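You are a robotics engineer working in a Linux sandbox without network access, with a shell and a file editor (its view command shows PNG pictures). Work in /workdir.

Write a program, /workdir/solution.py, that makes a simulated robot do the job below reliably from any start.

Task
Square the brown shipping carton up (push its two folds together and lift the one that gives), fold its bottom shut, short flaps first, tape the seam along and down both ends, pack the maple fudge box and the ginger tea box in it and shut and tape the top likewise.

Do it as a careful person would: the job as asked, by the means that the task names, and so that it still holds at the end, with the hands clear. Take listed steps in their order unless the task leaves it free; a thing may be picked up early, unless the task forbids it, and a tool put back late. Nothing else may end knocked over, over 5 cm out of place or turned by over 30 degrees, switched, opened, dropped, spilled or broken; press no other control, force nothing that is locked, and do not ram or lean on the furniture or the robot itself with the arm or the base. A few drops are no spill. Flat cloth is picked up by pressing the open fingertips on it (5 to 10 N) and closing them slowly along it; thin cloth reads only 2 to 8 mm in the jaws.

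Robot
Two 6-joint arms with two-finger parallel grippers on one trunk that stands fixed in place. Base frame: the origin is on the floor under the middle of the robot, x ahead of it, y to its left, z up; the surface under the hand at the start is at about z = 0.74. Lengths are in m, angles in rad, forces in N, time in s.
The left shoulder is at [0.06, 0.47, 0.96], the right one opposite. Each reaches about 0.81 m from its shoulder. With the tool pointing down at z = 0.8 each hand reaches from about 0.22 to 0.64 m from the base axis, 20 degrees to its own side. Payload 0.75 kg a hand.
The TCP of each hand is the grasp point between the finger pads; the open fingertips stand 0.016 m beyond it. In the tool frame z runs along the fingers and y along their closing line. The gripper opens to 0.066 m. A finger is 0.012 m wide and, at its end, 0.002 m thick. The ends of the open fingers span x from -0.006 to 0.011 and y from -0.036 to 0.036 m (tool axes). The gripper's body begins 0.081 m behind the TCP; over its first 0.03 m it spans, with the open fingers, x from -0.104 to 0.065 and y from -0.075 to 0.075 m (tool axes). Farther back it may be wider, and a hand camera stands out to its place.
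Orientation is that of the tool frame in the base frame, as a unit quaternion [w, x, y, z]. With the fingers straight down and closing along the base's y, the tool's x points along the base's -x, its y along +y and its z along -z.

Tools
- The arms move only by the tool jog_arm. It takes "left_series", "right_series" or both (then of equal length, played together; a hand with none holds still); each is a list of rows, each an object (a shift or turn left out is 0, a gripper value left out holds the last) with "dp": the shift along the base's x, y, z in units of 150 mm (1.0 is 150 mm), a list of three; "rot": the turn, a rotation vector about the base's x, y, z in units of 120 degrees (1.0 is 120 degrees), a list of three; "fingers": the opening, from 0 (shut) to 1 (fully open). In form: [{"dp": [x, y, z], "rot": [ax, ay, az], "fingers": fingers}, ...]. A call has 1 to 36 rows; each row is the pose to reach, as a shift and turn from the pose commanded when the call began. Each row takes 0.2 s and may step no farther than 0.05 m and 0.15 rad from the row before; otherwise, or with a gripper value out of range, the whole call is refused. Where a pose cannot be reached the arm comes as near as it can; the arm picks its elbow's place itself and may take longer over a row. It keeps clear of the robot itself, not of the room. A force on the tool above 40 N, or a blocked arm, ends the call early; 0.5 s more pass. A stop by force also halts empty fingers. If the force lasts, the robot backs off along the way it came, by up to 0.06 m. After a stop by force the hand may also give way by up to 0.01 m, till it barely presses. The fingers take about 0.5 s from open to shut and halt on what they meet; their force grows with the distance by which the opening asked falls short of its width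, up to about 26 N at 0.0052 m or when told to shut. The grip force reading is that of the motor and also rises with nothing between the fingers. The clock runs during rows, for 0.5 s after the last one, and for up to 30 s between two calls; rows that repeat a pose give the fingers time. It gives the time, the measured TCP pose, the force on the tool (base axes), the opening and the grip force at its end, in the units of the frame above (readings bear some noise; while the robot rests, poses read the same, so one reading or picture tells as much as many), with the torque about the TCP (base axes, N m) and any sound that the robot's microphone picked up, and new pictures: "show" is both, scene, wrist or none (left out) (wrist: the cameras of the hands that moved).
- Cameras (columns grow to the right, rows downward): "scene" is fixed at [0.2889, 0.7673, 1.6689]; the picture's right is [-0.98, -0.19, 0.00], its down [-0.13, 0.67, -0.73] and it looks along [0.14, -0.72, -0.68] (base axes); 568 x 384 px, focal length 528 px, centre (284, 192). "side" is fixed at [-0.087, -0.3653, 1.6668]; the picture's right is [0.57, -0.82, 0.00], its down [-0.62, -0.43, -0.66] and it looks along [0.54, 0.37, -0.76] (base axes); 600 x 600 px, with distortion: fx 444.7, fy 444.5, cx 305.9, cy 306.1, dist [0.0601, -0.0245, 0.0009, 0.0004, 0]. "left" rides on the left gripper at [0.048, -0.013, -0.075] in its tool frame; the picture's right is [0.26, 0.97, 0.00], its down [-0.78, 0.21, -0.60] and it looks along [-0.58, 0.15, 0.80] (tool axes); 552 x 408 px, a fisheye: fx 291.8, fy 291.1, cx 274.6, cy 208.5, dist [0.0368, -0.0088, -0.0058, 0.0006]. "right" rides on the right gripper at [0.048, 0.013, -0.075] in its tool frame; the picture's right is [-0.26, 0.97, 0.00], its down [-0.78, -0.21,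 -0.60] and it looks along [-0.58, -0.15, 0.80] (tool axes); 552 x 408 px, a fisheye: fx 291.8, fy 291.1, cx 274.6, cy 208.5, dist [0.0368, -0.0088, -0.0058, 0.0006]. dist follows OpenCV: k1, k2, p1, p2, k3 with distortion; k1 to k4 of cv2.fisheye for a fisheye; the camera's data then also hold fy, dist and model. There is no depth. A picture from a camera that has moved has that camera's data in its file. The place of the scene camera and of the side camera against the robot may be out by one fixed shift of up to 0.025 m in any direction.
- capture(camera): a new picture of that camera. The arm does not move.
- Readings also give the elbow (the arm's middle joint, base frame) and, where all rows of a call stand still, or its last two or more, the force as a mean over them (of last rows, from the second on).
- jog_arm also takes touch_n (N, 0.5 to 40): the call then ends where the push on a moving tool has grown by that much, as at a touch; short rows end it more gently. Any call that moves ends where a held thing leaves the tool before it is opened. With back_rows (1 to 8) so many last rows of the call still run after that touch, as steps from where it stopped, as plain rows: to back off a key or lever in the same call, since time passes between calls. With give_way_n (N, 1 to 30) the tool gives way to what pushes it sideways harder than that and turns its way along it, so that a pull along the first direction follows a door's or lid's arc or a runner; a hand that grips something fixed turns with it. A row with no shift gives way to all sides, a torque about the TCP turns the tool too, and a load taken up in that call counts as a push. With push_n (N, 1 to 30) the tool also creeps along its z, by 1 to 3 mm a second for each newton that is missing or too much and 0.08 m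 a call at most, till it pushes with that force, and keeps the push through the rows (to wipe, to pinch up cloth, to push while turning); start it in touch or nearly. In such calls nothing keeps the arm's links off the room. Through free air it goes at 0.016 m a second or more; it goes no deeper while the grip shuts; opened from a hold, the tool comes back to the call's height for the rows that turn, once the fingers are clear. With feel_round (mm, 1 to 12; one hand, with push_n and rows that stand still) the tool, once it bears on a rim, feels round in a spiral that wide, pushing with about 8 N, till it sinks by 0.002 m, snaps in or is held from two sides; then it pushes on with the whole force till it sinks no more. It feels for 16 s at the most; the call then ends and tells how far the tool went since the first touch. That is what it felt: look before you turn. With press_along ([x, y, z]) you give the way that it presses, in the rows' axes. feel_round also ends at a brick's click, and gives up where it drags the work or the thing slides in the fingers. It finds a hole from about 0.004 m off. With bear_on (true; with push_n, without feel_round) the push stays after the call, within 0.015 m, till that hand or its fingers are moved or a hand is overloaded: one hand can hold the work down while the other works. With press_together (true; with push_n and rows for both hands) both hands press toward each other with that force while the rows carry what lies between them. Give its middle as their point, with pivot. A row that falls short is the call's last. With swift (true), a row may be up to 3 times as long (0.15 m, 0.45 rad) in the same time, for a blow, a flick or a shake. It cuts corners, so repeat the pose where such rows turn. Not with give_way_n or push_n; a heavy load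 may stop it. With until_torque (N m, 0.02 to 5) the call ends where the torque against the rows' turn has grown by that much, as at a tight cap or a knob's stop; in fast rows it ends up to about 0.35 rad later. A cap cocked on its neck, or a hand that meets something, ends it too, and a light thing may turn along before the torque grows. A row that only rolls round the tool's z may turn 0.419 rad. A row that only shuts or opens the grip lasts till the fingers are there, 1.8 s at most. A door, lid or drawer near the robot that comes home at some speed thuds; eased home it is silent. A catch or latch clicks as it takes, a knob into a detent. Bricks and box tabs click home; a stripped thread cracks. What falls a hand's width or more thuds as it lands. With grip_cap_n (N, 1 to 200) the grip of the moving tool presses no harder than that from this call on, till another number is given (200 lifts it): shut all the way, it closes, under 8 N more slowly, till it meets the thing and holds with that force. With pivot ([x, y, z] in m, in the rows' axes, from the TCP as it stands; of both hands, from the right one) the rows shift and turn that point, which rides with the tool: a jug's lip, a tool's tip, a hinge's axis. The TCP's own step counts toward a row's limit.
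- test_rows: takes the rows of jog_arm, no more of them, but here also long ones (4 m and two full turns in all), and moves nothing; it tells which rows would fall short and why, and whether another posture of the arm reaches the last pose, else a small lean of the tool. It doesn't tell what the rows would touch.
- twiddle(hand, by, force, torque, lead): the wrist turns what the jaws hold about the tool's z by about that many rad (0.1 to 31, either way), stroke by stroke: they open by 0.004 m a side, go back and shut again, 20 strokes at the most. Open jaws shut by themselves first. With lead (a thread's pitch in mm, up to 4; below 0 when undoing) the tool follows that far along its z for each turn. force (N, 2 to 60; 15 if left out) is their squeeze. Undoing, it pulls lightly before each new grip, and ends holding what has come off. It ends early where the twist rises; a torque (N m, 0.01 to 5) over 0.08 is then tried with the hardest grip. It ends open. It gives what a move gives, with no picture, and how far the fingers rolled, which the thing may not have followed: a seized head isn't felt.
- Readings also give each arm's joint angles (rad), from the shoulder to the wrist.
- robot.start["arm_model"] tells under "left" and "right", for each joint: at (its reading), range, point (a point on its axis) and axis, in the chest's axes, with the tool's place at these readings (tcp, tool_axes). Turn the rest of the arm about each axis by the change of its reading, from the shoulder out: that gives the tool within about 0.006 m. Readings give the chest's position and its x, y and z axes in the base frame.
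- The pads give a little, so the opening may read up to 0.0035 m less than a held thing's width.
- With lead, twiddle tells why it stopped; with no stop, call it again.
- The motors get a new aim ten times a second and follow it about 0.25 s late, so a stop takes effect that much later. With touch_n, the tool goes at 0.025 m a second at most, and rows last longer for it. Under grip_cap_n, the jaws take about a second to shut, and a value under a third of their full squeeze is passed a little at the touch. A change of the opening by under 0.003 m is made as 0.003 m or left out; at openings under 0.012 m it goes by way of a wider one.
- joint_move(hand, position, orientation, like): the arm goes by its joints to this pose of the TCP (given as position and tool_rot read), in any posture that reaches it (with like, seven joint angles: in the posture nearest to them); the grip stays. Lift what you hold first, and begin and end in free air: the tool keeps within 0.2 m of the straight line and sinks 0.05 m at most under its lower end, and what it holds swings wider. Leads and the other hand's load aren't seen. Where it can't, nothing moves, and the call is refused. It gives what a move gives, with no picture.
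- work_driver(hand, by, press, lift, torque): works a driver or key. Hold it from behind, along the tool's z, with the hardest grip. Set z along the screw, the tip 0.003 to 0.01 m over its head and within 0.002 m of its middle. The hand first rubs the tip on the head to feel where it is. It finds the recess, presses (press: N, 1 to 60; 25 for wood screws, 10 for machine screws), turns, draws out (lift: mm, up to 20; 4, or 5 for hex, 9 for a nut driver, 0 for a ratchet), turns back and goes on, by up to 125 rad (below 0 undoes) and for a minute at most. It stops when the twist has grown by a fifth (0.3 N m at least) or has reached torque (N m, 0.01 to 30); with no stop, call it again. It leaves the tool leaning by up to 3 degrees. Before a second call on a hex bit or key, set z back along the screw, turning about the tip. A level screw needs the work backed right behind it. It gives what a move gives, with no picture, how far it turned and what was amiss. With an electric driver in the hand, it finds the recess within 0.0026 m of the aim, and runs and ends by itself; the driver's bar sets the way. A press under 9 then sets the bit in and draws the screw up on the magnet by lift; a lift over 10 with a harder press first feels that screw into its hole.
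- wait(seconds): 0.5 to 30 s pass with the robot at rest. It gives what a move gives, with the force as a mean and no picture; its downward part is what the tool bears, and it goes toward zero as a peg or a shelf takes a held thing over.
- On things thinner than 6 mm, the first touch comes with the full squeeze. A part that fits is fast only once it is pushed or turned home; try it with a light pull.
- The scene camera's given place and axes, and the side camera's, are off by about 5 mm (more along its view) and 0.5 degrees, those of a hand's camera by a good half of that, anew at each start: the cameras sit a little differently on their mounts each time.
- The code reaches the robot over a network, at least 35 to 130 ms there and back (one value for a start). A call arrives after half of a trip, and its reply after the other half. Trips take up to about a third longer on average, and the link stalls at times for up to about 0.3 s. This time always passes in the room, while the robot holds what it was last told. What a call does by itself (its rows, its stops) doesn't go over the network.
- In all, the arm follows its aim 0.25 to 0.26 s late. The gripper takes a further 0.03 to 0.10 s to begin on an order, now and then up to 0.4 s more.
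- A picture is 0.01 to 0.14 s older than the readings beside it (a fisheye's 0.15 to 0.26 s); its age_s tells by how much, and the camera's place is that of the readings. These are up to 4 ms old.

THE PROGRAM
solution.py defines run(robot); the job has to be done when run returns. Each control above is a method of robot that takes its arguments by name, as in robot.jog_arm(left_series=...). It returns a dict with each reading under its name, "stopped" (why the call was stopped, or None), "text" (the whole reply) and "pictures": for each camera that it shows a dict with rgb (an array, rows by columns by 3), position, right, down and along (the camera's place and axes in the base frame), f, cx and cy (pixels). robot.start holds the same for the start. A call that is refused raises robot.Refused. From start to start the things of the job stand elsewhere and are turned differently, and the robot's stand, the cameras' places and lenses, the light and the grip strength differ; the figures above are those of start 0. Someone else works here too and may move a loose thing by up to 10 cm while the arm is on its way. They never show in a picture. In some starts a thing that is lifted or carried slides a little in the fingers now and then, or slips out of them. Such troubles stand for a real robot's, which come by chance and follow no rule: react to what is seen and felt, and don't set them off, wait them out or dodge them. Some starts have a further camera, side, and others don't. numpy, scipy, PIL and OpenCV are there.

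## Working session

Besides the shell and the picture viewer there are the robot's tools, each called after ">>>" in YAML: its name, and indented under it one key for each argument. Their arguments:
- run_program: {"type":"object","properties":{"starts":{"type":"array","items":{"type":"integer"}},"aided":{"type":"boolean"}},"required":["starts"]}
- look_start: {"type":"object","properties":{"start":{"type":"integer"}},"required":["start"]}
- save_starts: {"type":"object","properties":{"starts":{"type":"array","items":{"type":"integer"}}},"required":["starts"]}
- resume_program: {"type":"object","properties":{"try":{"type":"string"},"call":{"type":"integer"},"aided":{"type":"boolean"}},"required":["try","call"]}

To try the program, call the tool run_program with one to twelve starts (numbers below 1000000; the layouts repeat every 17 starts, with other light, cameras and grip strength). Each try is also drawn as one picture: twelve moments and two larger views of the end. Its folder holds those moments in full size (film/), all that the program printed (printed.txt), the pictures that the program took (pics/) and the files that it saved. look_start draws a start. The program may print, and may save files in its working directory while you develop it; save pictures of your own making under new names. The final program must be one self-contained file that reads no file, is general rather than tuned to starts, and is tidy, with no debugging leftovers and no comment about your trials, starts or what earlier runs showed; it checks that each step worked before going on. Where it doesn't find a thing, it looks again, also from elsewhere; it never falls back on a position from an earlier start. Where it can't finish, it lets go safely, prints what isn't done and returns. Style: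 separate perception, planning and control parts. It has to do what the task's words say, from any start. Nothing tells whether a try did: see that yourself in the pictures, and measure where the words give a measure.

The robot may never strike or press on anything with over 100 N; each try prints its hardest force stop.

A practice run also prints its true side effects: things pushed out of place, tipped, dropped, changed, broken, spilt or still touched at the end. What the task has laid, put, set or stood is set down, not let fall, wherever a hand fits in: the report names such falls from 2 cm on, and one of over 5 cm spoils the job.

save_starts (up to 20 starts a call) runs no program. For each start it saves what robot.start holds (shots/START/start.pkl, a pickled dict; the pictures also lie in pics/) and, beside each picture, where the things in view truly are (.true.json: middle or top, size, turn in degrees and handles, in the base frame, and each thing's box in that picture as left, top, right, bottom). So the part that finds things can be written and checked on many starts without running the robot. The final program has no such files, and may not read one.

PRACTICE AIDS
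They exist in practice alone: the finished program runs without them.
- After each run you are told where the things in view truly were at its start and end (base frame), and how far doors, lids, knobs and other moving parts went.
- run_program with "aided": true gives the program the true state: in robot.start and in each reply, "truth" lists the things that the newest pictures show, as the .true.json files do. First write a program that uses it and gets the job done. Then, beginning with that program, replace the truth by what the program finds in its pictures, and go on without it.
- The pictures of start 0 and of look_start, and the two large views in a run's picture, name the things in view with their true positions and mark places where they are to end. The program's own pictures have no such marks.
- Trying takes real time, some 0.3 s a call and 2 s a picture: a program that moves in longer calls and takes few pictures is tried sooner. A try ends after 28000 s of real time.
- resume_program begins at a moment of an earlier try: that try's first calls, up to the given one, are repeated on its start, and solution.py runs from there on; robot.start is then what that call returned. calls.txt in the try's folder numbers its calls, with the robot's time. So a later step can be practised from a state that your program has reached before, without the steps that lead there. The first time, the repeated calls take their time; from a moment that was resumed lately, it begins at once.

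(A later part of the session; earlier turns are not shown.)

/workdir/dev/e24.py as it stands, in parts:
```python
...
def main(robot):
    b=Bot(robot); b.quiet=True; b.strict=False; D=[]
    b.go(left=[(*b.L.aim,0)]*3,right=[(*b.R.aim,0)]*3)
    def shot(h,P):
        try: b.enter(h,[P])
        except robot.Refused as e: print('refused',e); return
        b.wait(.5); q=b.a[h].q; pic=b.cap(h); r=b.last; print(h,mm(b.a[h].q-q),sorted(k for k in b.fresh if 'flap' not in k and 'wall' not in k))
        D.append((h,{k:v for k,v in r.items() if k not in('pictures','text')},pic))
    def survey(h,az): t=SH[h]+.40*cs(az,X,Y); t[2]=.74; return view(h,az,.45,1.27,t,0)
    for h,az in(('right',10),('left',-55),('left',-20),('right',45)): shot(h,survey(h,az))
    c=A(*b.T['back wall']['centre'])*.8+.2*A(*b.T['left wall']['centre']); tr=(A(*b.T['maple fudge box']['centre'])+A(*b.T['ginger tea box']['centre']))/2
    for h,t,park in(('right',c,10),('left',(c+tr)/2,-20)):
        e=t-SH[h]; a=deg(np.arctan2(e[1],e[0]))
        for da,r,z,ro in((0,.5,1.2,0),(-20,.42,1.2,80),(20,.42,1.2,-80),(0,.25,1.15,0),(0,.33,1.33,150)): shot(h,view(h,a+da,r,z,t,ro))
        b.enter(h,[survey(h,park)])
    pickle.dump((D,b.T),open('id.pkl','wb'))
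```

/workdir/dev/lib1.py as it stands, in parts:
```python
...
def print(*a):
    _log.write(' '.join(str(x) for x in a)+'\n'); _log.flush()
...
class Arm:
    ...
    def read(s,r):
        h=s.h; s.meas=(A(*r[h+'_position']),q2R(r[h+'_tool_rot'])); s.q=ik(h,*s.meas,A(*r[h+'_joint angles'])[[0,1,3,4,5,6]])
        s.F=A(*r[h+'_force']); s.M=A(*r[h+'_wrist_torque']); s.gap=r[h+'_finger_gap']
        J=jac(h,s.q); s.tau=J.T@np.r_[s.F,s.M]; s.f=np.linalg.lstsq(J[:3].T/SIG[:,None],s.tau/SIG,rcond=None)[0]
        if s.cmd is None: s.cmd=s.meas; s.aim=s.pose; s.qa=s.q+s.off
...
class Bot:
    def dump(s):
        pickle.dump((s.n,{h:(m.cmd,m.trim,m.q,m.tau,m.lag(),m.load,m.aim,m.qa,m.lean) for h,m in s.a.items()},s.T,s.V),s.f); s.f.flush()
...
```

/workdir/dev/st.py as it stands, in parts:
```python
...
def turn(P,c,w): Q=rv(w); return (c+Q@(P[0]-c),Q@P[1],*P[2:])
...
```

View /workdir/v/a.png

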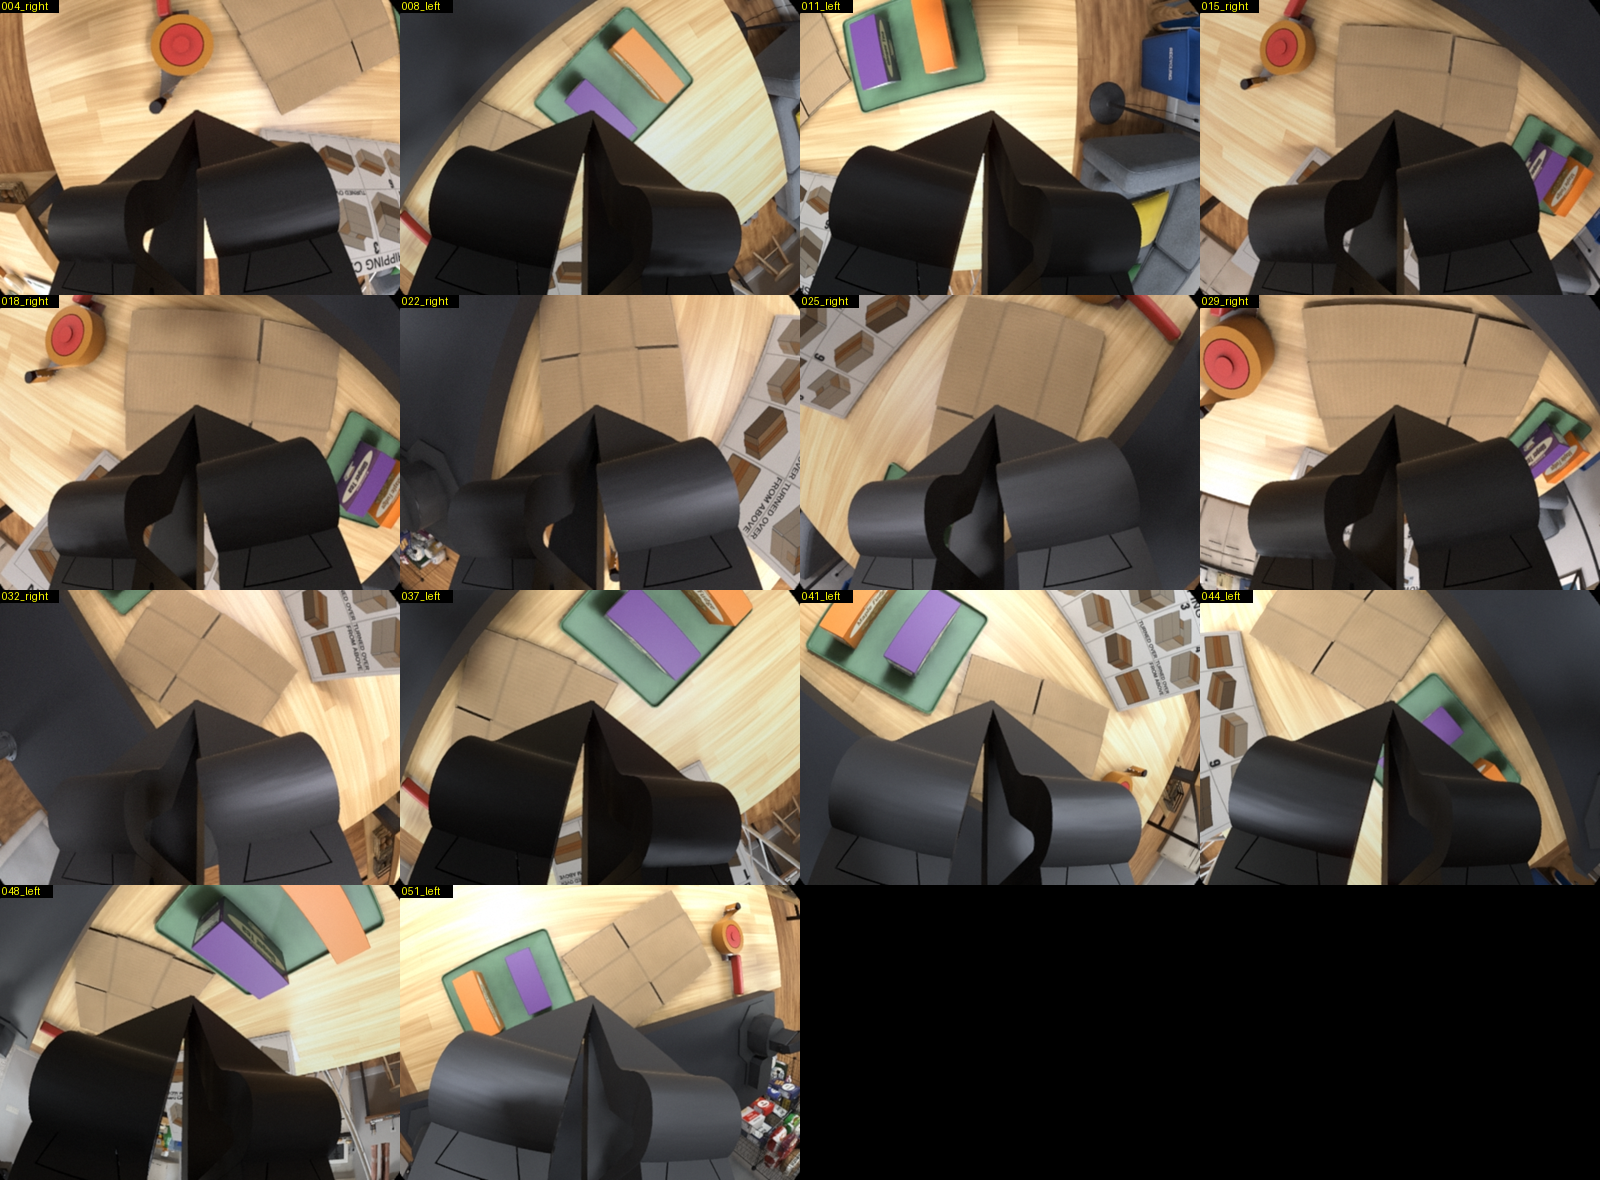

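```bash
mkdir -p /workdir/src; cd /workdir/src; cat > a_geo.py <<'E'
"""Erect a flat shipping carton, tape its bottom, pack two boxes in it and tape its top.

Parts: geometry, perception (edge models fitted to the hand cameras' pictures),
planning (waypoints from what was seen), control (soft-arm motion) and the job itself.
Lengths are in m and forces in N; angles are in degrees, except joints and rotation vectors.
"""
from collections import namedtuple

import cv2
import numpy as np
from numpy import degrees as deg, radians as rad
from numpy.linalg import norm
from scipy.optimize import least_squares
from scipy.spatial.transform import Rotation

# =====================================================================================
# Geometry
# =====================================================================================

X, Y, Z = np.eye(3)
ZERO = np.zeros(3)


def vec(*values):
    return np.array(values, float)


def unit(v):
    return np.asarray(v, float) / norm(v)


def between(angle, u, v):
    """The direction `angle` degrees from u toward v."""
    return u * np.cos(rad(angle)) + v * np.sin(rad(angle))


def heading(angle):
    return between(angle, X, Y)


def azimuth(v):
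    return deg(np.arctan2(v[1], v[0]))


def wrap(angle, period=360.0):
    return (angle + period / 2) % period - period / 2


def rot(v):
    return Rotation.from_rotvec(v).as_matrix()


def rotvec(R):
    return Rotation.from_matrix(R).as_rotvec()


def rot_y(a):
    c, s = np.cos(a), np.sin(a)
    return np.array([[c, 0, s], [0, 1, 0], [-s, 0, c]])


def rot_z(a):
    c, s = np.cos(a), np.sin(a)
    return np.array([[c, -s, 0], [s, c, 0], [0, 0, 1]])


def frame(z, x):
    """Axes with the given z and with x as near as possible to the given one."""
    z = unit(z)
    x = unit(x - z * (x @ z))
    return np.c_[x, np.cross(z, x), z]


class Way(namedtuple('Way', 'p R grip load', defaults=(None, None))):
    """A tool pose, with the opening (0..1) and the load expected on the tool; None keeps the last."""

    def shifted(self, d):
        return self._replace(p=self.p + d)

    def turned(self, about, axis, angle):
        Q = rot(axis * rad(angle))
        return self._replace(p=about + Q @ (self.p - about), R=Q @ self.R)

    def backed(self, distance):
        return self.shifted(-distance * self.R[:, 2])

    def opened(self, grip):
        return self._replace(grip=grip)

    def loaded(self, load=ZERO):
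        return self._replace(load=load)

    def toward(self, other, t):
        R = rot(t * rotvec(other.R @ self.R.T)) @ self.R
        return other._replace(p=self.p + t * (other.p - self.p), R=R)

    def distance(self, other, step, turn):
        """How many steps of that length or turn lie between the poses."""
        return max(norm(other.p - self.p) / step, norm(rotvec(other.R @ self.R.T)) / turn)


class Place(namedtuple('Place', 'x y yaw')):
    """Where a thing stands on the table; u is its own x axis and v its y axis."""

    @property
    def p(self):
        return vec(self.x, self.y, TABLE)

    @property
    def R(self):
        return rot_z(rad(self.yaw))

    @property
    def u(self):
        return heading(self.yaw)

    @property
    def v(self):
        return heading(self.yaw + 90)

    def at(self, x, y, z=0.0):
        return self.p + self.R @ vec(x, y, z)

    def world(self, points):
        return points @ self.R.T + self.p

    def local(self, points):
        return (points - self.p) @ self.R

    def moved(self, x, y, turn=0.0):
        """The place reached by a shift along its own axes and a turn."""
        return Place(*self.at(x, y)[:2], self.yaw + turn)

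    def toward(self, other, t):
        return Place(*(np.array(self) + t * (np.array(other) - self)))

    def near(self, other, distance, angle):
        return norm(self.p - other.p) < distance and abs(wrap(self.yaw - other.yaw)) < angle


TABLE = 0.74
SHOULDER = {'left': vec(0.06, 0.47, 0.96), 'right': vec(0.06, -0.47, 0.96)}
SENSE = {'left': -1, 'right': 1}
UPPER_ARM, FOREARM, HAND = vec(0.06, 0, 0.3), 0.3, 0.1997
Q_MIN = vec(-3.05, -1.81, 0.04, -3.05, -1.83, -3.05)
Q_MAX = vec(3.05, 1.22, 3.1, 3.05, 2.19, 3.05)


def forward(hand, q):
    s = SENSE[hand]
    base, fore = rot_z(s * q[0]), rot_y(q[1] + q[2])
    R = base @ fore @ rot_z(s * q[3]) @ rot_y(q[4]) @ rot_z(s * q[5])
    wrist = base @ (rot_y(q[1]) @ UPPER_ARM + FOREARM * fore[:, 2])
    return Way(SHOULDER[hand] + wrist + HAND * R[:, 2], R)


def reach(hand, way):
    return norm(way.backed(HAND).p - SHOULDER[hand])


def flip_wrist(q):
    return vec(*q[:3], wrap(q[3] + np.pi, 2 * np.pi), -q[4], wrap(q[5] + np.pi, 2 * np.pi))


def inverse(hand, way, near=None):
    s = SENSE[hand]
    wrist = way.backed(HAND).p - SHOULDER[hand]
    upper = norm(UPPER_ARM)
    d = min(norm(wrist), upper + FOREARM - 1e-4)
    swing = np.arctan2(wrist[1], wrist[0])
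    elbow = np.arccos((d * d - upper ** 2 - FOREARM ** 2) / (2 * upper * FOREARM))
    lean = (np.arctan2(norm(wrist[:2]), wrist[2])
            - np.arctan2(FOREARM * np.sin(elbow), upper + FOREARM * np.cos(elbow)))
    crank = np.arctan2(UPPER_ARM[0], UPPER_ARM[2])
    M = (rot_z(swing) @ rot_y(lean + elbow)).T @ way.R
    q = vec(s * swing, lean - crank, elbow + crank, s * np.arctan2(M[1, 2], M[0, 2]),
            np.arccos(np.clip(M[2, 2], -1, 1)), s * np.arctan2(M[2, 1], -M[2, 0]))
    return q if near is None else min(q, flip_wrist(q), key=lambda c: norm(c - near))


def jacobian(hand, q):
    s = SENSE[hand]
    base = rot_z(s * q[0])
    fore = base @ rot_y(q[1] + q[2])
    twist = fore @ rot_z(s * q[3])
    z = (twist @ rot_y(q[4]))[:, 2]
    elbow = base @ rot_y(q[1]) @ UPPER_ARM
    wrist = elbow + FOREARM * fore[:, 2]
    axes = np.array([s * Z, base[:, 1], base[:, 1], s * fore[:, 2], twist[:, 1], s * z])
    levers = wrist + HAND * z - np.array([ZERO, ZERO, elbow, wrist, wrist, wrist])
    return np.c_[np.cross(axes, levers), axes].T


def posture(hand, path, near):
    """The joints to begin a path with, and the margin (rad) kept from limits and singularity."""
    options = []
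    first = inverse(hand, path[0])
    for q in (first, flip_wrist(first)):
        joints = [q]
        for a, b in zip(path, path[1:]):
            for t in np.linspace(0, 1, int(a.distance(b, 0.02, 0.1)) + 2)[1:]:
                joints.append(inverse(hand, a.toward(b, t), joints[-1]))
        joints = np.array(joints)
        margin = min((joints - Q_MIN).min(), (Q_MAX - joints).min(), abs(joints[:, 4]).min() - 0.1)
        if abs(np.diff(joints, axis=0)).max(initial=0) > 1:
            margin = -1
        options.append((q, margin))
    return max(options, key=lambda o: min(o[1], 0.25) - 0.01 * norm(o[0] - near))
E
cat > b_see.py <<'E'


# =====================================================================================
# Perception: pictures, edge models and their fitting
# =====================================================================================

Block = namedtuple('Block', 'centre half R', defaults=(np.eye(3),))
Edges = namedtuple('Edges', 'points tangents dark part')
Matches = namedtuple('Matches', 'points pixels normals weights')
Sighting = namedtuple('Sighting', 'place score')

STAND = Block(vec(-0.1, 0, 0.81), vec(0.305, 0.75, 0.02))
FINGER = np.array([(sx * x, y, z) for x, thick, z in
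                   ((0.009, 0.004, 0.018), (0.027, 0.032, -0.035), (0.033, 0.045, -0.075))
                   for sx in (-1, 1) for y in (0, thick)])
ERROR_SPREAD = np.r_[0.02, 0.008, 0.01, 0.04, 0.025, 0.04, [0.0025] * 3, [0.004] * 3]
COLOURS = {  # hue range (degrees), least saturation, greatest saturation, least value
    'green': (75, 175, 0.12, 1.0, 0.1), 'purple': (245, 320, 0.15, 1.0, 0.1),
    'orange': (12, 38, 0.45, 1.0, 0.4), 'red': (-25, 11, 0.25, 1.0, 0.25),
    'brown': (10, 48, 0.15, 0.8, 0.08), 'white': (0, 360, 0.0, 0.22, 0.35)}


def sample(image, pixels):
    """Bilinear values of an image at an array of pixel positions."""
    flat = pixels.reshape(-1, pixels.shape[-2], 2).astype(np.float32)
    values = cv2.remap(image, flat, None, cv2.INTER_LINEAR)
    return values.reshape(pixels.shape[:-1] + image.shape[2:])


def blur(image, sigma):
    return cv2.GaussianBlur(image, (0, 0), sigma)


def hidden(points, eye, blocks):
    """Which points have one of the blocks between them and the eye."""
    covered = np.zeros(len(points), bool)
    for block in blocks:
        start, ray = (points - block.centre) @ block.R, (eye - points) @ block.R + 1e-9
        a, b = (3e-4 - block.half - start) / ray, (block.half - 3e-4 - start) / ray
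        covered |= np.minimum(a, b).max(1).clip(0) < np.maximum(a, b).min(1).clip(None, 1)
    return covered


class View:
    """One picture of a hand camera; it follows later corrections of its arm's calibration."""

    def __init__(self, picture, arm):
        self.arm, self.q = arm, arm.q
        p, R = arm.reading[:2]
        axes = Rotation.from_matrix(np.c_[picture['right'], picture['down'], picture['along']])
        self.mount = R.T @ (picture['position'] - p), R.T @ axes.as_matrix()
        self.focal = np.float32([picture['f'], picture.get('fy', picture['f'])])
        self.middle = np.float32([picture['cx'], picture['cy']])
        self.lens = np.float32([*picture['dist'][::-1], 1])
        self.rgb = blur(np.float32(picture['rgb']), 0.8)
        self.tone = np.log(self.rgb + 25) * np.float32([0.85, 0.5, 0.2])
        self.hsv = cv2.cvtColor(self.rgb / 255, cv2.COLOR_RGB2HSV)
        self.free = self._beside_fingers(arm.gap)
        gx, gy = (cv2.Sobel(self.tone, -1, *order, scale=1 / 8) for order in ((1, 0), (0, 1)))
        xx, yy, xy = (gx * gx).sum(2), (gy * gy).sum(2), (gx * gy).sum(2)
        self.grain = np.dstack([yy - xx, -2 * xy]) * (self.free / (xx + yy + 0.025 ** 2))[..., None]

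    def _pixels(self, local):
        radius = np.hypot(local[..., 0], local[..., 1]) + 1e-9
        angle = np.minimum(np.arctan2(radius, local[..., 2]), 1.5)
        scale = angle * np.polyval(self.lens, angle * angle) / radius
        return local[..., :2] * scale[..., None] * self.focal + self.middle

    def _beside_fingers(self, gap):
        free = np.pad(np.ones(np.subtract(self.rgb.shape[:2], 2), np.float32), 1)
        for side in (-1, 1):
            corners = (FINGER + Y * gap / 2) * (1, side, 1)
            pixels = self._pixels((corners - self.mount[0]) @ self.mount[1])
            hull = cv2.convexHull(np.int32(pixels))
            cv2.fillConvexPoly(free, hull, 0)
            cv2.polylines(free, [hull], True, 0, 12)
        return cv2.erode(free, np.ones((5, 5)))

    def camera(self, error=None):
        error = self.arm.error if error is None else error
        p, R = forward(self.arm.hand, self.q + error[:6])[:2]
        return p + R @ (self.mount[0] + error[6:9]), R @ rot(error[9:]) @ self.mount[1]

    def project(self, points, error=None):
        p, R = (a.astype(points.dtype) for a in self.camera(error))
        return self._pixels((points - p) @ R)

    def project_edges(self, points, tangents):
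        pixels = self.project(points)
        along = self.project(points + 0.002 * tangents) - pixels
        return pixels, along / (np.hypot(along[..., :1], along[..., 1:]) + 1e-9)

    def coloured(self, name):
        low, high, dull, vivid, dim = COLOURS[name]
        hue, saturation, value = cv2.split(self.hsv)
        return self.free * (((hue - low) % 360 <= high - low) & (saturation >= dull)
                            & (saturation <= vivid) & (value >= dim))

    def match(self, edges, place, width):
        """For each model edge point, the best picture edge within `width` pixels across it."""
        pixels, along = self.project_edges(place.world(edges.points), edges.tangents @ place.R.T)
        normals = along[:, ::-1] * (-1, 1)
        offsets = np.arange(-width, width + 0.1, 0.25)[:, None]
        line = pixels + offsets[..., None] * normals

        def tone(across):
            return sum(sample(self.tone, line + across * normals + k * along) for k in (-2, 0, 2)) / 3

        step = norm(tone(0.8) - tone(-0.8), axis=2)
        ridge = np.minimum(tone(-2.5).sum(2), tone(2.5).sum(2)) - tone(0).sum(2)
        strength = np.where(edges.dark, 2 * ridge, step).clip(0)
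        peak = np.pad((strength[1:-1] >= strength[:-2]) & (strength[1:-1] > strength[2:]), ((1, 1), (0, 0)))
        quality = peak * strength ** 2 / (strength ** 2 + 0.06 ** 2) * (sample(self.free, line) > 0.99)
        best = (quality * (1 - 0.5 * (offsets / width) ** 2)).argmax(0), np.arange(len(pixels))
        return Matches(edges.points, line[best], normals, quality[best])

    def misfit(self, matches, place, error=None):
        pixels = self.project(place.world(matches.points), error)
        return ((pixels - matches.pixels) * matches.normals).sum(1)


class Shape:
    """A thing in its own axes: solid blocks, marks (start, end, dark) and spots of its colour."""

    def __init__(self, colour, spots, blocks, marks=()):
        self.colour, self.spots, self.blocks, self.marks = colour, np.array(spots, float), blocks, marks

    def _segments(self, eye):
        for part, (centre, half, R) in enumerate(self.blocks):
            seen_from = (eye - centre) @ R
            for i, j, k in ((0, 1, 2), (1, 2, 0), (2, 0, 1)):
                for sj, sk in ((1, 1), (1, -1), (-1, 1), (-1, -1)):
                    faces = int(sj * seen_from[j] > half[j]) + int(sk * seen_from[k] > half[k])
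                    middle = centre + sj * half[j] * R[:, j] + sk * half[k] * R[:, k]
                    if middle[2] > 0.005 and (faces == 1 or faces == 2 and min(half[j], half[k]) > 0.008):
                        yield middle - half[i] * R[:, i], middle + half[i] * R[:, i], False, part
        for start, end, dark in self.marks:
            yield vec(*start), vec(*end), dark, -1

    def edges(self, view, place, eye=None):
        """Points on the edges that show when the thing stands at `place`."""
        eye = view.camera()[0] if eye is None else eye
        rows = []
        for start, end, dark, part in self._segments(place.local(eye)):
            count = int(norm(end - start) / 0.009)
            rows += [(start + (end - start) * (i + 0.5) / count, end - start, dark, part) for i in range(count)]
        points, tangents, dark, part = map(np.array, zip(*rows))
        shown = ~hidden(points, place.local(eye), self.blocks) & ~hidden(place.world(points), eye, [STAND])
        tangents = tangents / norm(tangents, axis=1, keepdims=True)
        return Edges(points[shown], tangents[shown], dark[shown], part[shown])


def robust(misfit, weights, scale):
    """Residuals whose squares sum to a weighted Cauchy loss."""
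    return np.sign(misfit) * scale * np.sqrt(weights * np.log1p((misfit / scale) ** 2))


def agreement(view, shape, place, parts=None):
    """The share (0..1) of the model's edges, or of those of some blocks, that the picture bears out."""
    edges = shape.edges(view, place)
    matches = view.match(edges, place, 3)
    shown = sample(view.free, view.project(place.world(edges.points)))
    counted = np.ones(len(shown), bool) if parts is None else np.isin(edges.part, parts)
    support = matches.weights * np.exp(-(view.misfit(matches, place) / 2) ** 2)
    return support[counted].sum() / max(shown[counted].sum(), 0.6 * counted.sum(), 8)


def refine(views, shape, place):
    for width in (5, 3, 2):
        found = [view.match(shape.edges(view, place), place, width) for view in views]

        def residuals(x):
            return np.concatenate([robust(view.misfit(m, Place(*x)), m.weights, width / 3)
                                   for view, m in zip(views, found)] + [(x - place) * (50, 50, 0.2)])

        place = Place(*least_squares(residuals, place, x_scale=(0.002, 0.002, 1), max_nfev=8).x)
    return place


def candidates(view, shape, guess, span, turn):
    """The few places within span (m) and turn (degrees) of the guess that best suit the picture."""
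    random = np.random.default_rng(0)
    edges = shape.edges(view, guess, guess.at(0, 0, 3) if turn > 50 else None)
    chosen = random.permutation(len(edges.points))[:90]
    colour, texture = view.coloured(shape.colour), blur(view.grain, 10)

    def turned(points, places):
        c, s = np.cos(rad(places[:, 2:])), np.sin(rad(places[:, 2:]))
        x, y, z = points.T
        return np.float32(np.stack([c * x - s * y, s * x + c * y, z + 0 * c], -1))

    def placed(points, places):
        return turned(points, places) + np.float32(places * (1, 1, 0) + TABLE * Z)[:, None]

    def tint(places):
        pixels = view.project(placed(shape.spots, places))
        return sample(colour, pixels).mean(1) / sample(view.free, pixels).mean(1).clip(0.6)

    def outline(places, grain):
        pixels, along = view.project_edges(placed(edges.points[chosen], places),
                                           turned(edges.tangents[chosen], places))
        g, c, s = sample(grain, pixels), along[..., 0], along[..., 1]
        return ((g[..., 0] * (c * c - s * s) + g[..., 1] * 2 * c * s).mean(1)
                / sample(view.free, pixels).mean(1).clip(0.7))

    cell = vec(0.008, 0.008, deg(0.008 / norm(edges.points[:, :2], axis=1).mean()))
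    extent = vec(span, span, turn)
    places = guess + random.uniform(-1, 1, (int(np.prod(2 * extent / cell).clip(2000, 60000)), 3)) * extent
    for sigma in (4.0, 2.5, 1.5):
        grain = blur(view.grain, sigma) - texture
        scores = np.concatenate([tint(part) * outline(part, grain)
                                 for part in np.array_split(places, len(places) // 2000 + 1)])
        ranked, best = places[np.argsort(-scores)[:3000]], []
        while len(ranked) and len(best) < 6 * sigma - 5:
            best.append(ranked[0])
            ranked = ranked[norm((ranked - ranked[0]) / cell, axis=1) > 1.2]
        places = np.repeat(best, 200, 0) + random.normal(size=(200 * len(best), 3)) * cell * sigma / 8
    return [Place(*place) for place in best], tint(np.array(best))


def locate(views, shape, guess, span, turn):
    """The best place for the shape near a guess, and how well the pictures agree with it."""
    sightings = []
    for view in views:
        for place, tint in zip(*candidates(view, shape, guess, span, turn)):
            place = refine(views, shape, place)
            score = np.mean([agreement(other, shape, place) for other in views])
            sightings.append(Sighting(place, score * min(1.0, tint / 0.7)))
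    return max(sightings, key=lambda s: s.score)


def calibrate(arms, sightings):
    """Fit joint offsets and camera mounts to views of things at rest: {shape: [(view, place), ...]}.

    Returns the things' places."""
    shapes = list(sightings)
    rows = [(i, view, place) for i, shape in enumerate(shapes) for view, place in sightings[shape]]
    spread = np.tile(ERROR_SPREAD, len(arms))
    x = np.concatenate([arm.error for arm in arms]
                       + [np.median([place for _, place in sightings[shape]], 0) for shape in shapes])

    def split(x):
        return (dict(zip(arms, x[:len(spread)].reshape(len(arms), -1))),
                [Place(*place) for place in x[len(spread):].reshape(-1, 3)])

    for width, scale in ((5, 30), (6, 2), (4, 1), (3, 0.7), (2, 0.7)):
        found = [view.match(shapes[i].edges(view, place), place, width) for i, view, place in rows]

        def residuals(x):
            errors, places = split(x)
            return np.concatenate([robust(view.misfit(m, places[i], errors[view.arm]), m.weights, scale) / 3
                                   for (i, view, _), m in zip(rows, found)] + [x[:len(spread)] / spread])

        x = least_squares(residuals, x, x_scale='jac', max_nfev=8).x
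        errors, places = split(x)
        for arm in arms:
            arm.error = errors[arm]
        rows = [(i, view, places[i]) for i, view, _ in rows]
    return dict(zip(shapes, places))
E
cat > c_things.py <<'E'


# ---- The things of the job, each in its own axes with z from the table up ----

def grid(xs, ys, z):
    return [(x, y, z) for x in xs for y in ys]


def flat_carton():
    """The folded carton about its middle, x from its left fold to its right one."""
    def top(x, y):
        return x - 0.185, y, min(0.0122, 0.007 + 0.035 * x)

    marks = [(top(0.15, a), top(0.15, b), True) for a, b in ((-0.118, -0.055), (-0.042, 0.042), (0.055, 0.118))]
    for side in (-1, 1):
        marks += [(top(0.008, side * 0.047), top(0.144, side * 0.047), True),
                  (top(0.156, side * 0.0505), top(0.362, side * 0.0505), True)]
    blocks = [Block(vec(0.075, 0, 0.006), vec(0.108, 0.1255, 0.006)),
              Block(vec(-0.11, 0, 0.003), vec(0.073, 0.122, 0.0064), rot_y(-0.035))]
    return Shape('brown', grid((-0.15, -0.08, 0, 0.08, 0.15), (-0.09, 0, 0.09), 0.01), blocks, marks)


def treat_box(size, colour):
    half = vec(*size) / 2
    spots = grid(np.linspace(-0.8, 0.8, 5) * half[0], (-0.6 * half[1], 0.6 * half[1]), size[2] + 0.004)
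    return Shape(colour, spots, [Block(vec(0, 0, half[2] + 0.004), half)])


FLAT = flat_carton()
TRAY = Shape('green', grid((-0.092, 0.092), np.linspace(-0.12, 0.12, 5), 0.004)
             + grid((-0.04, 0.04), (-0.12, 0.12), 0.004), [Block(vec(0, 0, 0.0055), vec(0.105, 0.135, 0.0055))])
FUDGE = treat_box((0.135, 0.048, 0.072), 'orange')
TEA = treat_box((0.125, 0.052, 0.070), 'purple')
E
cat > ../dev/off.py <<'E'
import pickle,time,sys,json,glob
for f in('a_geo','b_see','c_things'): exec(compile(open(f'/workdir/src/{f}.py').read(),f,'exec'))
np.set_printoptions(precision=3,suppress=True,linewidth=200)
ii=lambda v:'('+','.join(str(int(round(x))) for x in v)+')'
mm=lambda v:ii(1000*np.asarray(v))
class FA:
    def __init__(s,h): s.hand=h; s.error=np.zeros(12)
    def read(s,r):
        h=s.hand; q=r[h+'_tool_rot']; s.reading=Way(vec(*r[h+'_position']),Rotation.from_quat(list(q[1:])+[q[0]]).as_matrix()); s.q=inverse(h,s.reading,vec(*r[h+'_joint angles'])[[0,1,3,4,5,6]]); s.gap=r[h+'_finger_gap']
def load(run):
    D,T=pickle.load(open(f'/workdir/runs/{run}/id.pkl','rb')); A={h:FA(h) for h in SHOULDER}; V=[]
    for h,r,pic in D: A[h].read(r); V.append(View(pic,A[h])); V[-1].r=r
    return A,V,T
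def tplace(t): return Place(*t['centre'][:2],t['yaw'])
def tflat(T):
    a=vec(*T['left wall']['centre']); b=vec(*T['back wall']['pivot']); u=unit((b-a)*(1,1,0)); o=(a+.11*u+b-.185*u)/2; return Place(*o[:2],azimuth(u))
def err(a,b,per=360): return '(%.0f,%.0f,%.1f)'%(1e3*(a.x-b.x),1e3*(a.y-b.y),wrap(a.yaw-b.yaw,per))
def draw(v,items,k=1):
    im=np.uint8(v.rgb*(.5+.5*v.free[...,None])); im=cv2.resize(im,None,fx=k,fy=k,interpolation=cv2.INTER_CUBIC)
    for sh,pl in items:
        e=sh.edges(v,pl)
        for p,d in zip(v.project(pl.world(e.points)),e.dark): cv2.circle(im,tuple(np.int32(((p+.5)*k-.5)*8).tolist()),10,(0,0,255) if d else (0,255,255),-1,cv2.LINE_AA,3)
    return im
def sheet(ims,cols,name='a',w=None):
    if w: ims=[cv2.resize(i,(w,int(i.shape[0]*w/i.shape[1])),interpolation=cv2.INTER_AREA) for i in ims]
    H=max(i.shape[0] for i in ims); W=max(i.shape[1] for i in ims); o=np.zeros((H*(-(-len(ims)//cols)),W*cols,3),np.uint8)
    for n,i in enumerate(ims): o[n//cols*H:n//cols*H+i.shape[0],n%cols*W:n%cols*W+i.shape[1]]=i
    cv2.imwrite(f'/workdir/v/{name}.png',o[...,::-1])
E
cd ../dev; cat > c1.py <<'E'
exec(open('off.py').read())
for n in map(int,sys.argv[1:]):
    A,V,T=load(f'054_start{n}'); tf=tflat(T); tt=tplace(T['treat tray']); t0=time.time(); S={FLAT:[],TRAY:[]}; o=[]
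    for v in V:
        for sh,g in((FLAT,tf),(TRAY,tt)):
            s=locate([v],sh,g,.06,10); o.append('%.2f'%s.score+(err(s.place,g) if len(sys.argv)==2 else ''))
            if s.score>.3: S[sh].append((v,s.place))
    print(n,*o[::2]); print(*o[1::2]); t1=time.time(); P=calibrate(list(A.values()),S)
    print(' flat',err(P[FLAT],tf),'tray',err(P[TRAY],tt),'t %.0f %.0f'%(t1-t0,time.time()-t1),[ii([100*agreement(v,sh,P[sh]) for v,_ in S[sh]]) for sh in S])
    for a in A.values(): print(' ',deg(a.error[:6]).round(1),(1e3*a.error[6:9]).round(1),deg(a.error[9:]).round(1))
    pickle.dump({h:a.error for h,a in A.items()},open(f'cal{n}.pkl','wb'))
sheet([draw(v,P.items()) for v in (V[3],V[5],V[7],V[13])],2)
E
python c1.py 6
```

```text
6 0.59(-12,-7,2.4) 0.00(-71,50,4.7) 0.19(55,-4,-3.3) 0.47(-1,-6,1.6) 0.43(-1,-4,2.3) 0.49(1,-7,2.8) 0.32(3,-9,2.8) 0.30(-3,-7,1.4) 0.67(5,-11,2.6) 0.06(-43,32,-5.6) 0.21(-24,-5,-3.7) 0.44(10,-25,-1.6) 0.09(-65,54,-19.7) 0.45(-7,-10,-3.1)
0.00(-16,-60,6.5) 0.83(-9,-31,-2.8) 0.82(-2,-18,-2.0) 0.00(-35,48,-2.4) 0.00(-34,37,-3.9) 0.00(-35,48,-2.4) 0.00(-35,48,-2.4) 0.01(-37,20,5.1) 0.07(-9,3,0.1) 0.80(-4,-20,-2.3) 0.72(-10,-6,-2.3) 0.08(20,-16,-1.9) 0.60(-2,57,-1.6) 0.75(10,-6,-2.3)
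 flat (-1,2,0.4) tray (-4,4,0.9) t 6 2 ['(60,52,47,50,40,66,56,49)', '(86,90,70,62,64,73)']
  [-0.2 -0.2 -0.3 -1.1  2.1  3. ] [ 1.2  4.7 -0.9] [-0.2  0.  -0.1]
  [ 0.2  0.2  0.2  0.8 -0.7  2.2] [0.2 0.3 1.6] [-0. -0.  0.]
```

View /workdir/v/a.png

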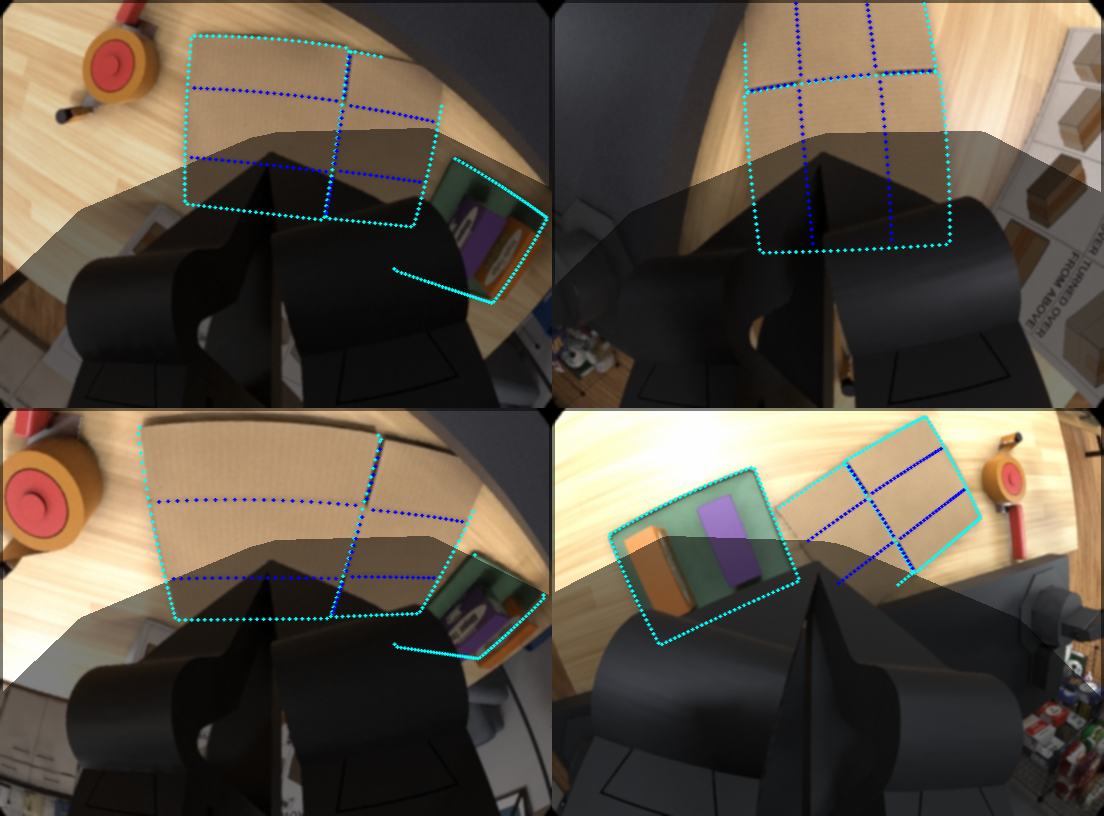

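```bash
cd /workdir/dev; cat > c2.py <<'E'
exec(open('off.py').read())
ims=[]
O=[pickle.load(open(f'../shots/{n}/start.pkl','rb')) for n in range(17)]
for h in('right','left'):
    a=FA(h); V=[]
    for r in O: a.read(r); V.append(View(r['pictures'][h],a))
    print(h,np.std([v.mount[0] for v in V],0)*1e3,np.mean([v.mount[0] for v in V],0)*1e3,np.std([deg(rotvec(v.mount[1]@V[0].mount[1].T)) for v in V],0),np.std([v.focal for v in V],0),np.std([v.middle for v in V],0))
    if h=='right': v0=V[6]
A,V,T=load('054_start6')
for v in(v0,V[0]):
    im=np.uint8(255*(v.rgb/255)**.55); im=cv2.resize(im,None,fx=1.4,fy=1.4)
    for x in range(0,552,50): cv2.line(im,(int(x*1.4),0),(int(x*1.4),600),(0,200,255),1); cv2.putText(im,str(x),(int(x*1.4),10),0,.4,(0,0,255))
    for y in range(0,408,50): cv2.line(im,(0,int(y*1.4)),(800,int(y*1.4)),(0,200,255),1); cv2.putText(im,str(y),(0,int(y*1.4)),0,.4,(0,0,255))
    ims.append(im)
sheet(ims,2)
E
python c2.py
```

```text
right [0.287 0.287 0.107] [ 48.064  12.829 -74.856] [0.062 0.082 0.064] [0. 0.] [0. 0.]
left [0.623 0.617 0.158] [ 48.596 -12.994 -74.253] [0.034 0.068 0.068] [0. 0.] [0. 0.]
```

View /workdir/v/a.png

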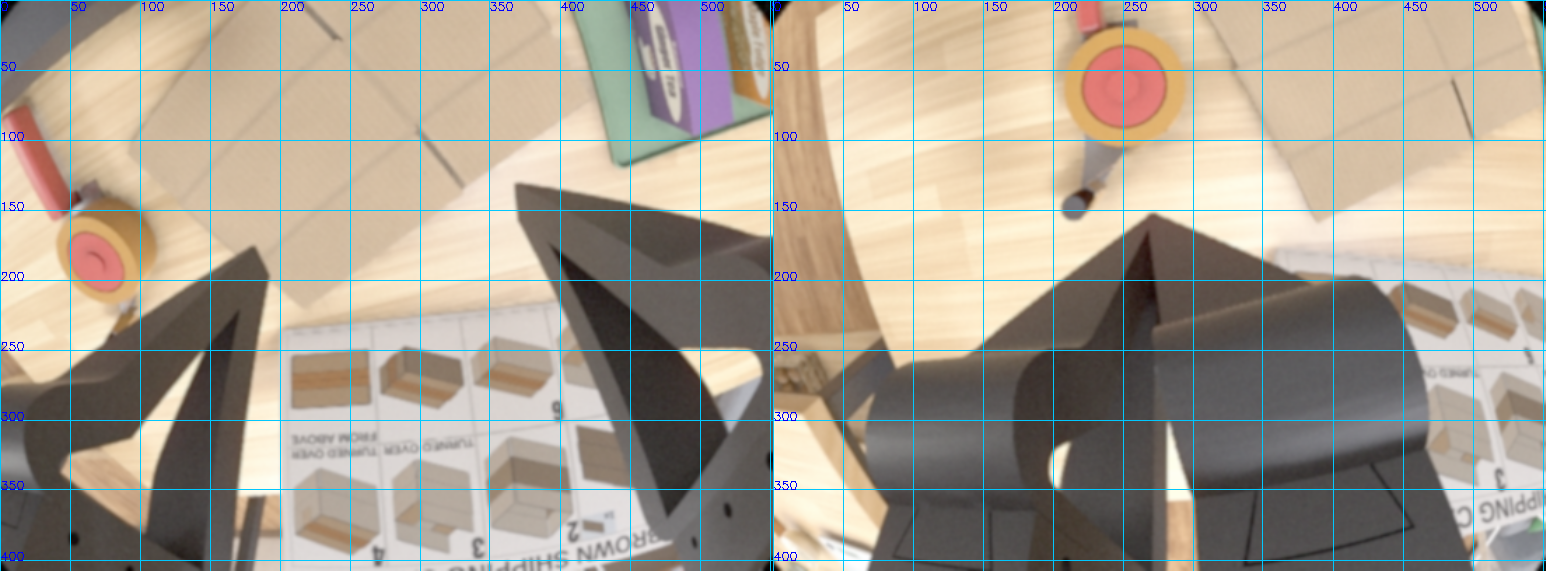

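```bash
cd /workdir/src; python - <<'E'
s=open('b_see.py').read()
a=s.index('FINGER = '); b=s.index('ERROR_SPREAD')
s=s[:a]+'''FINGER_RIM = np.array([(0.0190, 0.0255, -0.0420), (0.0060, 0.0010, 0.0160),
                       (-0.0060, 0.0000, 0.0160), (-0.0250, 0.0050, -0.0600)])
KNUCKLE = np.array([(x, y, z) for x, z in ((0.018, -0.04), (0.027, -0.05), (0.026, -0.075)) for y in (0.005, 0.03)])
'''+s[b:]
a=s.index('    def _beside_fingers'); b=s.index('    def camera')
s=s[:a]+'''    def project_finger(self, points, side, error=None):
        error = self.arm.error if error is None else error
        in_tool = (points + Y * self.gap / 2) * (1, side, 1)
        return self._pixels((in_tool - self.mount[0] - error[6:9]) @ rot(error[9:]) @ self.mount[1])

    def _beside_fingers(self):
        free = np.pad(np.ones(np.subtract(self.rgb.shape[:2], 2), np.float32), 1)
        for side in (-1, 1):
            for corners in (FINGER_RIM, np.r_[KNUCKLE, FINGER_RIM[[0, 3]]]):
                hull = cv2.convexHull(np.int32(self.project_finger(corners, side)))
                cv2.fillConvexPoly(free, hull, 0)
                cv2.polylines(free, [hull], True, 0, 20)
        return cv2.erode(free, np.ones((5, 5)))

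    def fingertip(self, side):
        """The pixel of a fingertip's middle, from the dark finger's outline; fingers open."""
        a, b, c, d = FINGER_RIM
        rim = np.r_[np.linspace(b + 0.3 * (a - b), b, 12), np.linspace(b, c, 12)[1:-1],
                    np.linspace(c, c + 0.25 * (d - c), 12)]
        pixels = self.project_finger(rim, side)
        outward = np.gradient(pixels, axis=0)[:, ::-1] * (-side, side)
        outward /= norm(outward, axis=1, keepdims=True)
        grey, shift = self.tone.sum(2), np.zeros(2)
        for step in (1.0, 0.1):
            shifts = shift + step * np.mgrid[-25:26, -25:26].reshape(2, -1).T
            line = pixels + shifts[:, None]
            contrast = sample(grey, line + 1.5 * outward) - sample(grey, line - 1.5 * outward)
            shift = shifts[contrast.sum(1).argmax()]
        return self.project_finger((b + c) / 2, side) + shift

'''+s[b:]
s=s.replace("self.arm, self.q = arm, arm.q","self.arm, self.q, self.gap = arm, arm.q, arm.gap").replace("self._beside_fingers(arm.gap)","self._beside_fingers()")
open('b_see.py','w').write(s)
E
cd ../dev; cat > c3.py <<'E'
exec(open('off.py').read())
O=[pickle.load(open(f'../shots/{n}/start.pkl','rb')) for n in range(17)]
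def sv(n,h): a=FA(h); a.read(O[n]); return View(O[n]['pictures'][h],a)
vo=sv(6,'right'); vc=load('054_start6')[1][0]
for nm,obs in dict(A=[(vo,-1,182,175),(vo,1,368,130),(vc,1,271,152)],B=[(vo,-1,192,197),(vo,1,370,153)],C=[(vo,-1,30,272),(vo,1,535,166),(vc,-1,138,255),(vc,1,385,200)],D=[(vo,-1,165,408),(vo,1,447,345)],K=[(vc,-1,85,263),(vc,1,425,198)],K2=[(vc,-1,66,310),(vc,1,455,230)]).items():
    s=least_squares(lambda p:np.concatenate([v.project_finger(p,sd)-(x,y) for v,sd,x,y in obs]),vec(0,0,0),x_scale=.001); print(nm,1e3*s.x,s.fun.round(0))
mid=FINGER_RIM[1:3].mean(0)
for h in SHOULDER:
    E=[]
    for n in range(17):
        v=sv(n,h); t={s:v.fingertip(s) for s in(-1,1)}
        r=least_squares(lambda e:np.concatenate([(v.project_finger(mid,s,np.r_[np.zeros(6),e])-t[s])/.5 for s in t]+[e/ERROR_SPREAD[6:]]),np.zeros(6),x_scale=.001); E.append(np.r_[1e3*r.x[:3],deg(r.x[3:])])
    print(h,np.mean(E,0),np.std(E,0)); print(*[ii(10*e[:3]) for e in E])
sheet([draw(v,[]) for v in(vo,vc,sv(3,'left'),load('054_start6')[1][1])],4,w=380)
E
python c3.py
```

```text
A [ 6.563  1.001 15.834] [-1.  0. -1.  1.  1. -1.]
B [-4.106  1.933 18.124] [-0. -2.  0.  2.]
C [ 18.584  23.148 -38.523] [ 8. -3.  5.  1. -6. -2. -3.  3.]
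D [-24.636   5.377 -50.796] [  1. -16.   4.  13.]
K [ 24.129  26.973 -46.133] [ 0.  1. -0. -1.]
K2 [ 23.489  28.054 -53.524] [ -1. -10.   2.   7.]
left [-5.394  0.673  5.513  0.284 -0.032 -0.504] [2.38  2.534 5.233 0.419 0.037 0.679]
(-36,6,39) (-32,29,9) (-74,42,39) (-34,23,44) (-46,13,13) (-94,-4,147) (-18,58,45) (-75,-22,156) (-81,-34,125) (-72,-11,74) (-55,-26,142) (-59,8,27) (-60,9,0) (-44,10,17) (-51,-18,36) (-3,44,37) (-82,-12,-13)
right [-3.452 -0.324  2.448 -0.07  -0.029  0.122] [1.307 2.028 2.581 0.075 0.022 0.109]
(-40,6,2) (-26,4,42) (-24,1,24) (-55,-27,-2) (-25,-18,25) (-39,13,12) (-27,-4,50) (-29,26,-19) (-45,0,15) (-26,-17,17) (-32,-20,41) (-26,-33,43) (-7,-24,11) (-32,-4,14) (-49,38,46) (-61,-24,96) (-45,28,-1)
```

View /workdir/v/a.png

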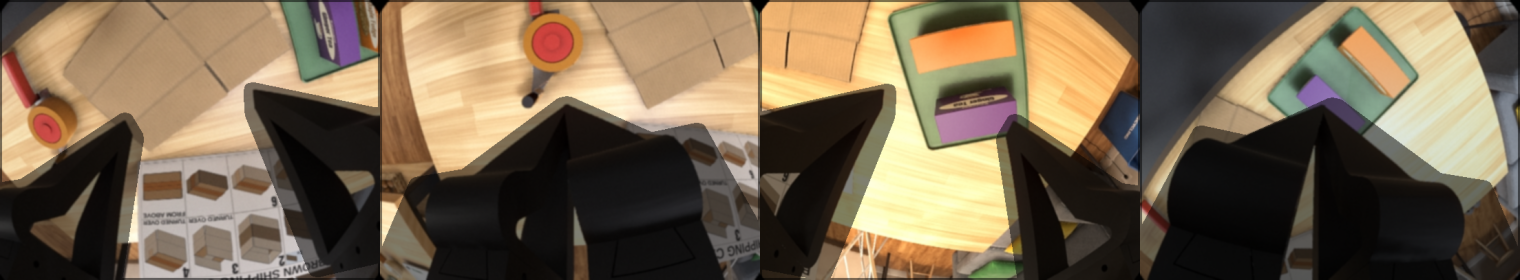

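```bash
cd /workdir/src; python - <<'E'
s=open('b_see.py').read()
a=s.index('FINGER_RIM = '); b=s.index('ERROR_SPREAD')
s=s[:a]+'''FINGER_RIM = np.array([(0.0205, 0.0235, -0.0385), (0.0080, 0.0025, 0.0160),
                       (-0.0040, 0.0012, 0.0160), (-0.0260, 0.0060, -0.0600)])
KNUCKLE = np.array([(x, y, z) for x, z in ((0.018, -0.04), (0.025, -0.049), (0.025, -0.075)) for y in (0.005, 0.028)])
'''+s[b:]
open('b_see.py','w').write(s)
E
cd ../dev; cat > c3.py <<'E'
exec(open('off.py').read())
O=[pickle.load(open(f'../shots/{n}/start.pkl','rb')) for n in range(17)]
def sv(n,h): a=FA(h); a.read(O[n]); return View(O[n]['pictures'][h],a)
mid=FINGER_RIM[1:3].mean(0); ims=[]
for h in SHOULDER:
    E=[]
    for n in range(17):
        if h=='left' and O[n]['left_position'][1]>.5: continue
        v=sv(n,h); t={s:v.fingertip(s) for s in(-1,1)}
        r=least_squares(lambda e:np.concatenate([(v.project_finger(mid,s,np.r_[np.zeros(6),e])-t[s])/.5 for s in t]+[e/ERROR_SPREAD[6:]]),np.zeros(6),x_scale=.001); E.append(np.r_[1e3*r.x[:3],deg(r.x[3:])])
        v.arm.error[6:]=r.x
        if n in(3,4):
            for s in t:
                o=np.int32(t[s])-35; im=cv2.resize(np.uint8(v.rgb[o[1]:o[1]+70,o[0]:o[0]+70]),None,fx=2.7,fy=2.7,interpolation=cv2.INTER_CUBIC)
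                for a,b in zip(FINGER_RIM,FINGER_RIM[1:]):
                    for p in v.project_finger(np.linspace(a,b,int(norm(a-b)/.0015)),s): cv2.circle(im,tuple(np.int32((p-o+.5)*2.7).tolist()),1,(0,160,255),-1)
                ims.append(im)
    print(h,np.mean(E,0),np.std(E,0)); print(*[ii(10*e[:3]) for e in E])
sheet(ims,8)
E
python c3.py
```

```text
left [-1.152  1.548  1.492  0.073 -0.005 -0.185] [2.164 2.343 2.427 0.108 0.033 0.165]
(3,26,-11) (-38,33,12) (-1,20,29) (-12,9,-8) (12,57,40) (-41,-17,64) (-26,3,7) (-25,5,-22) (-17,-22,18) (31,40,20)
right [-0.085  0.079  0.619 -0.058  0.003  0.109] [1.376 2.017 2.62  0.061 0.022 0.102]
(-6,10,-17) (9,7,22) (11,5,3) (-25,-22,-12) (9,-15,8) (-5,18,-6) (7,-1,31) (5,31,-38) (-12,4,-4) (9,-13,-4) (2,-17,24) (6,-29,32) (28,-21,-11) (2,0,-6) (-15,42,27) (-28,-17,77) (-12,32,-20)
```

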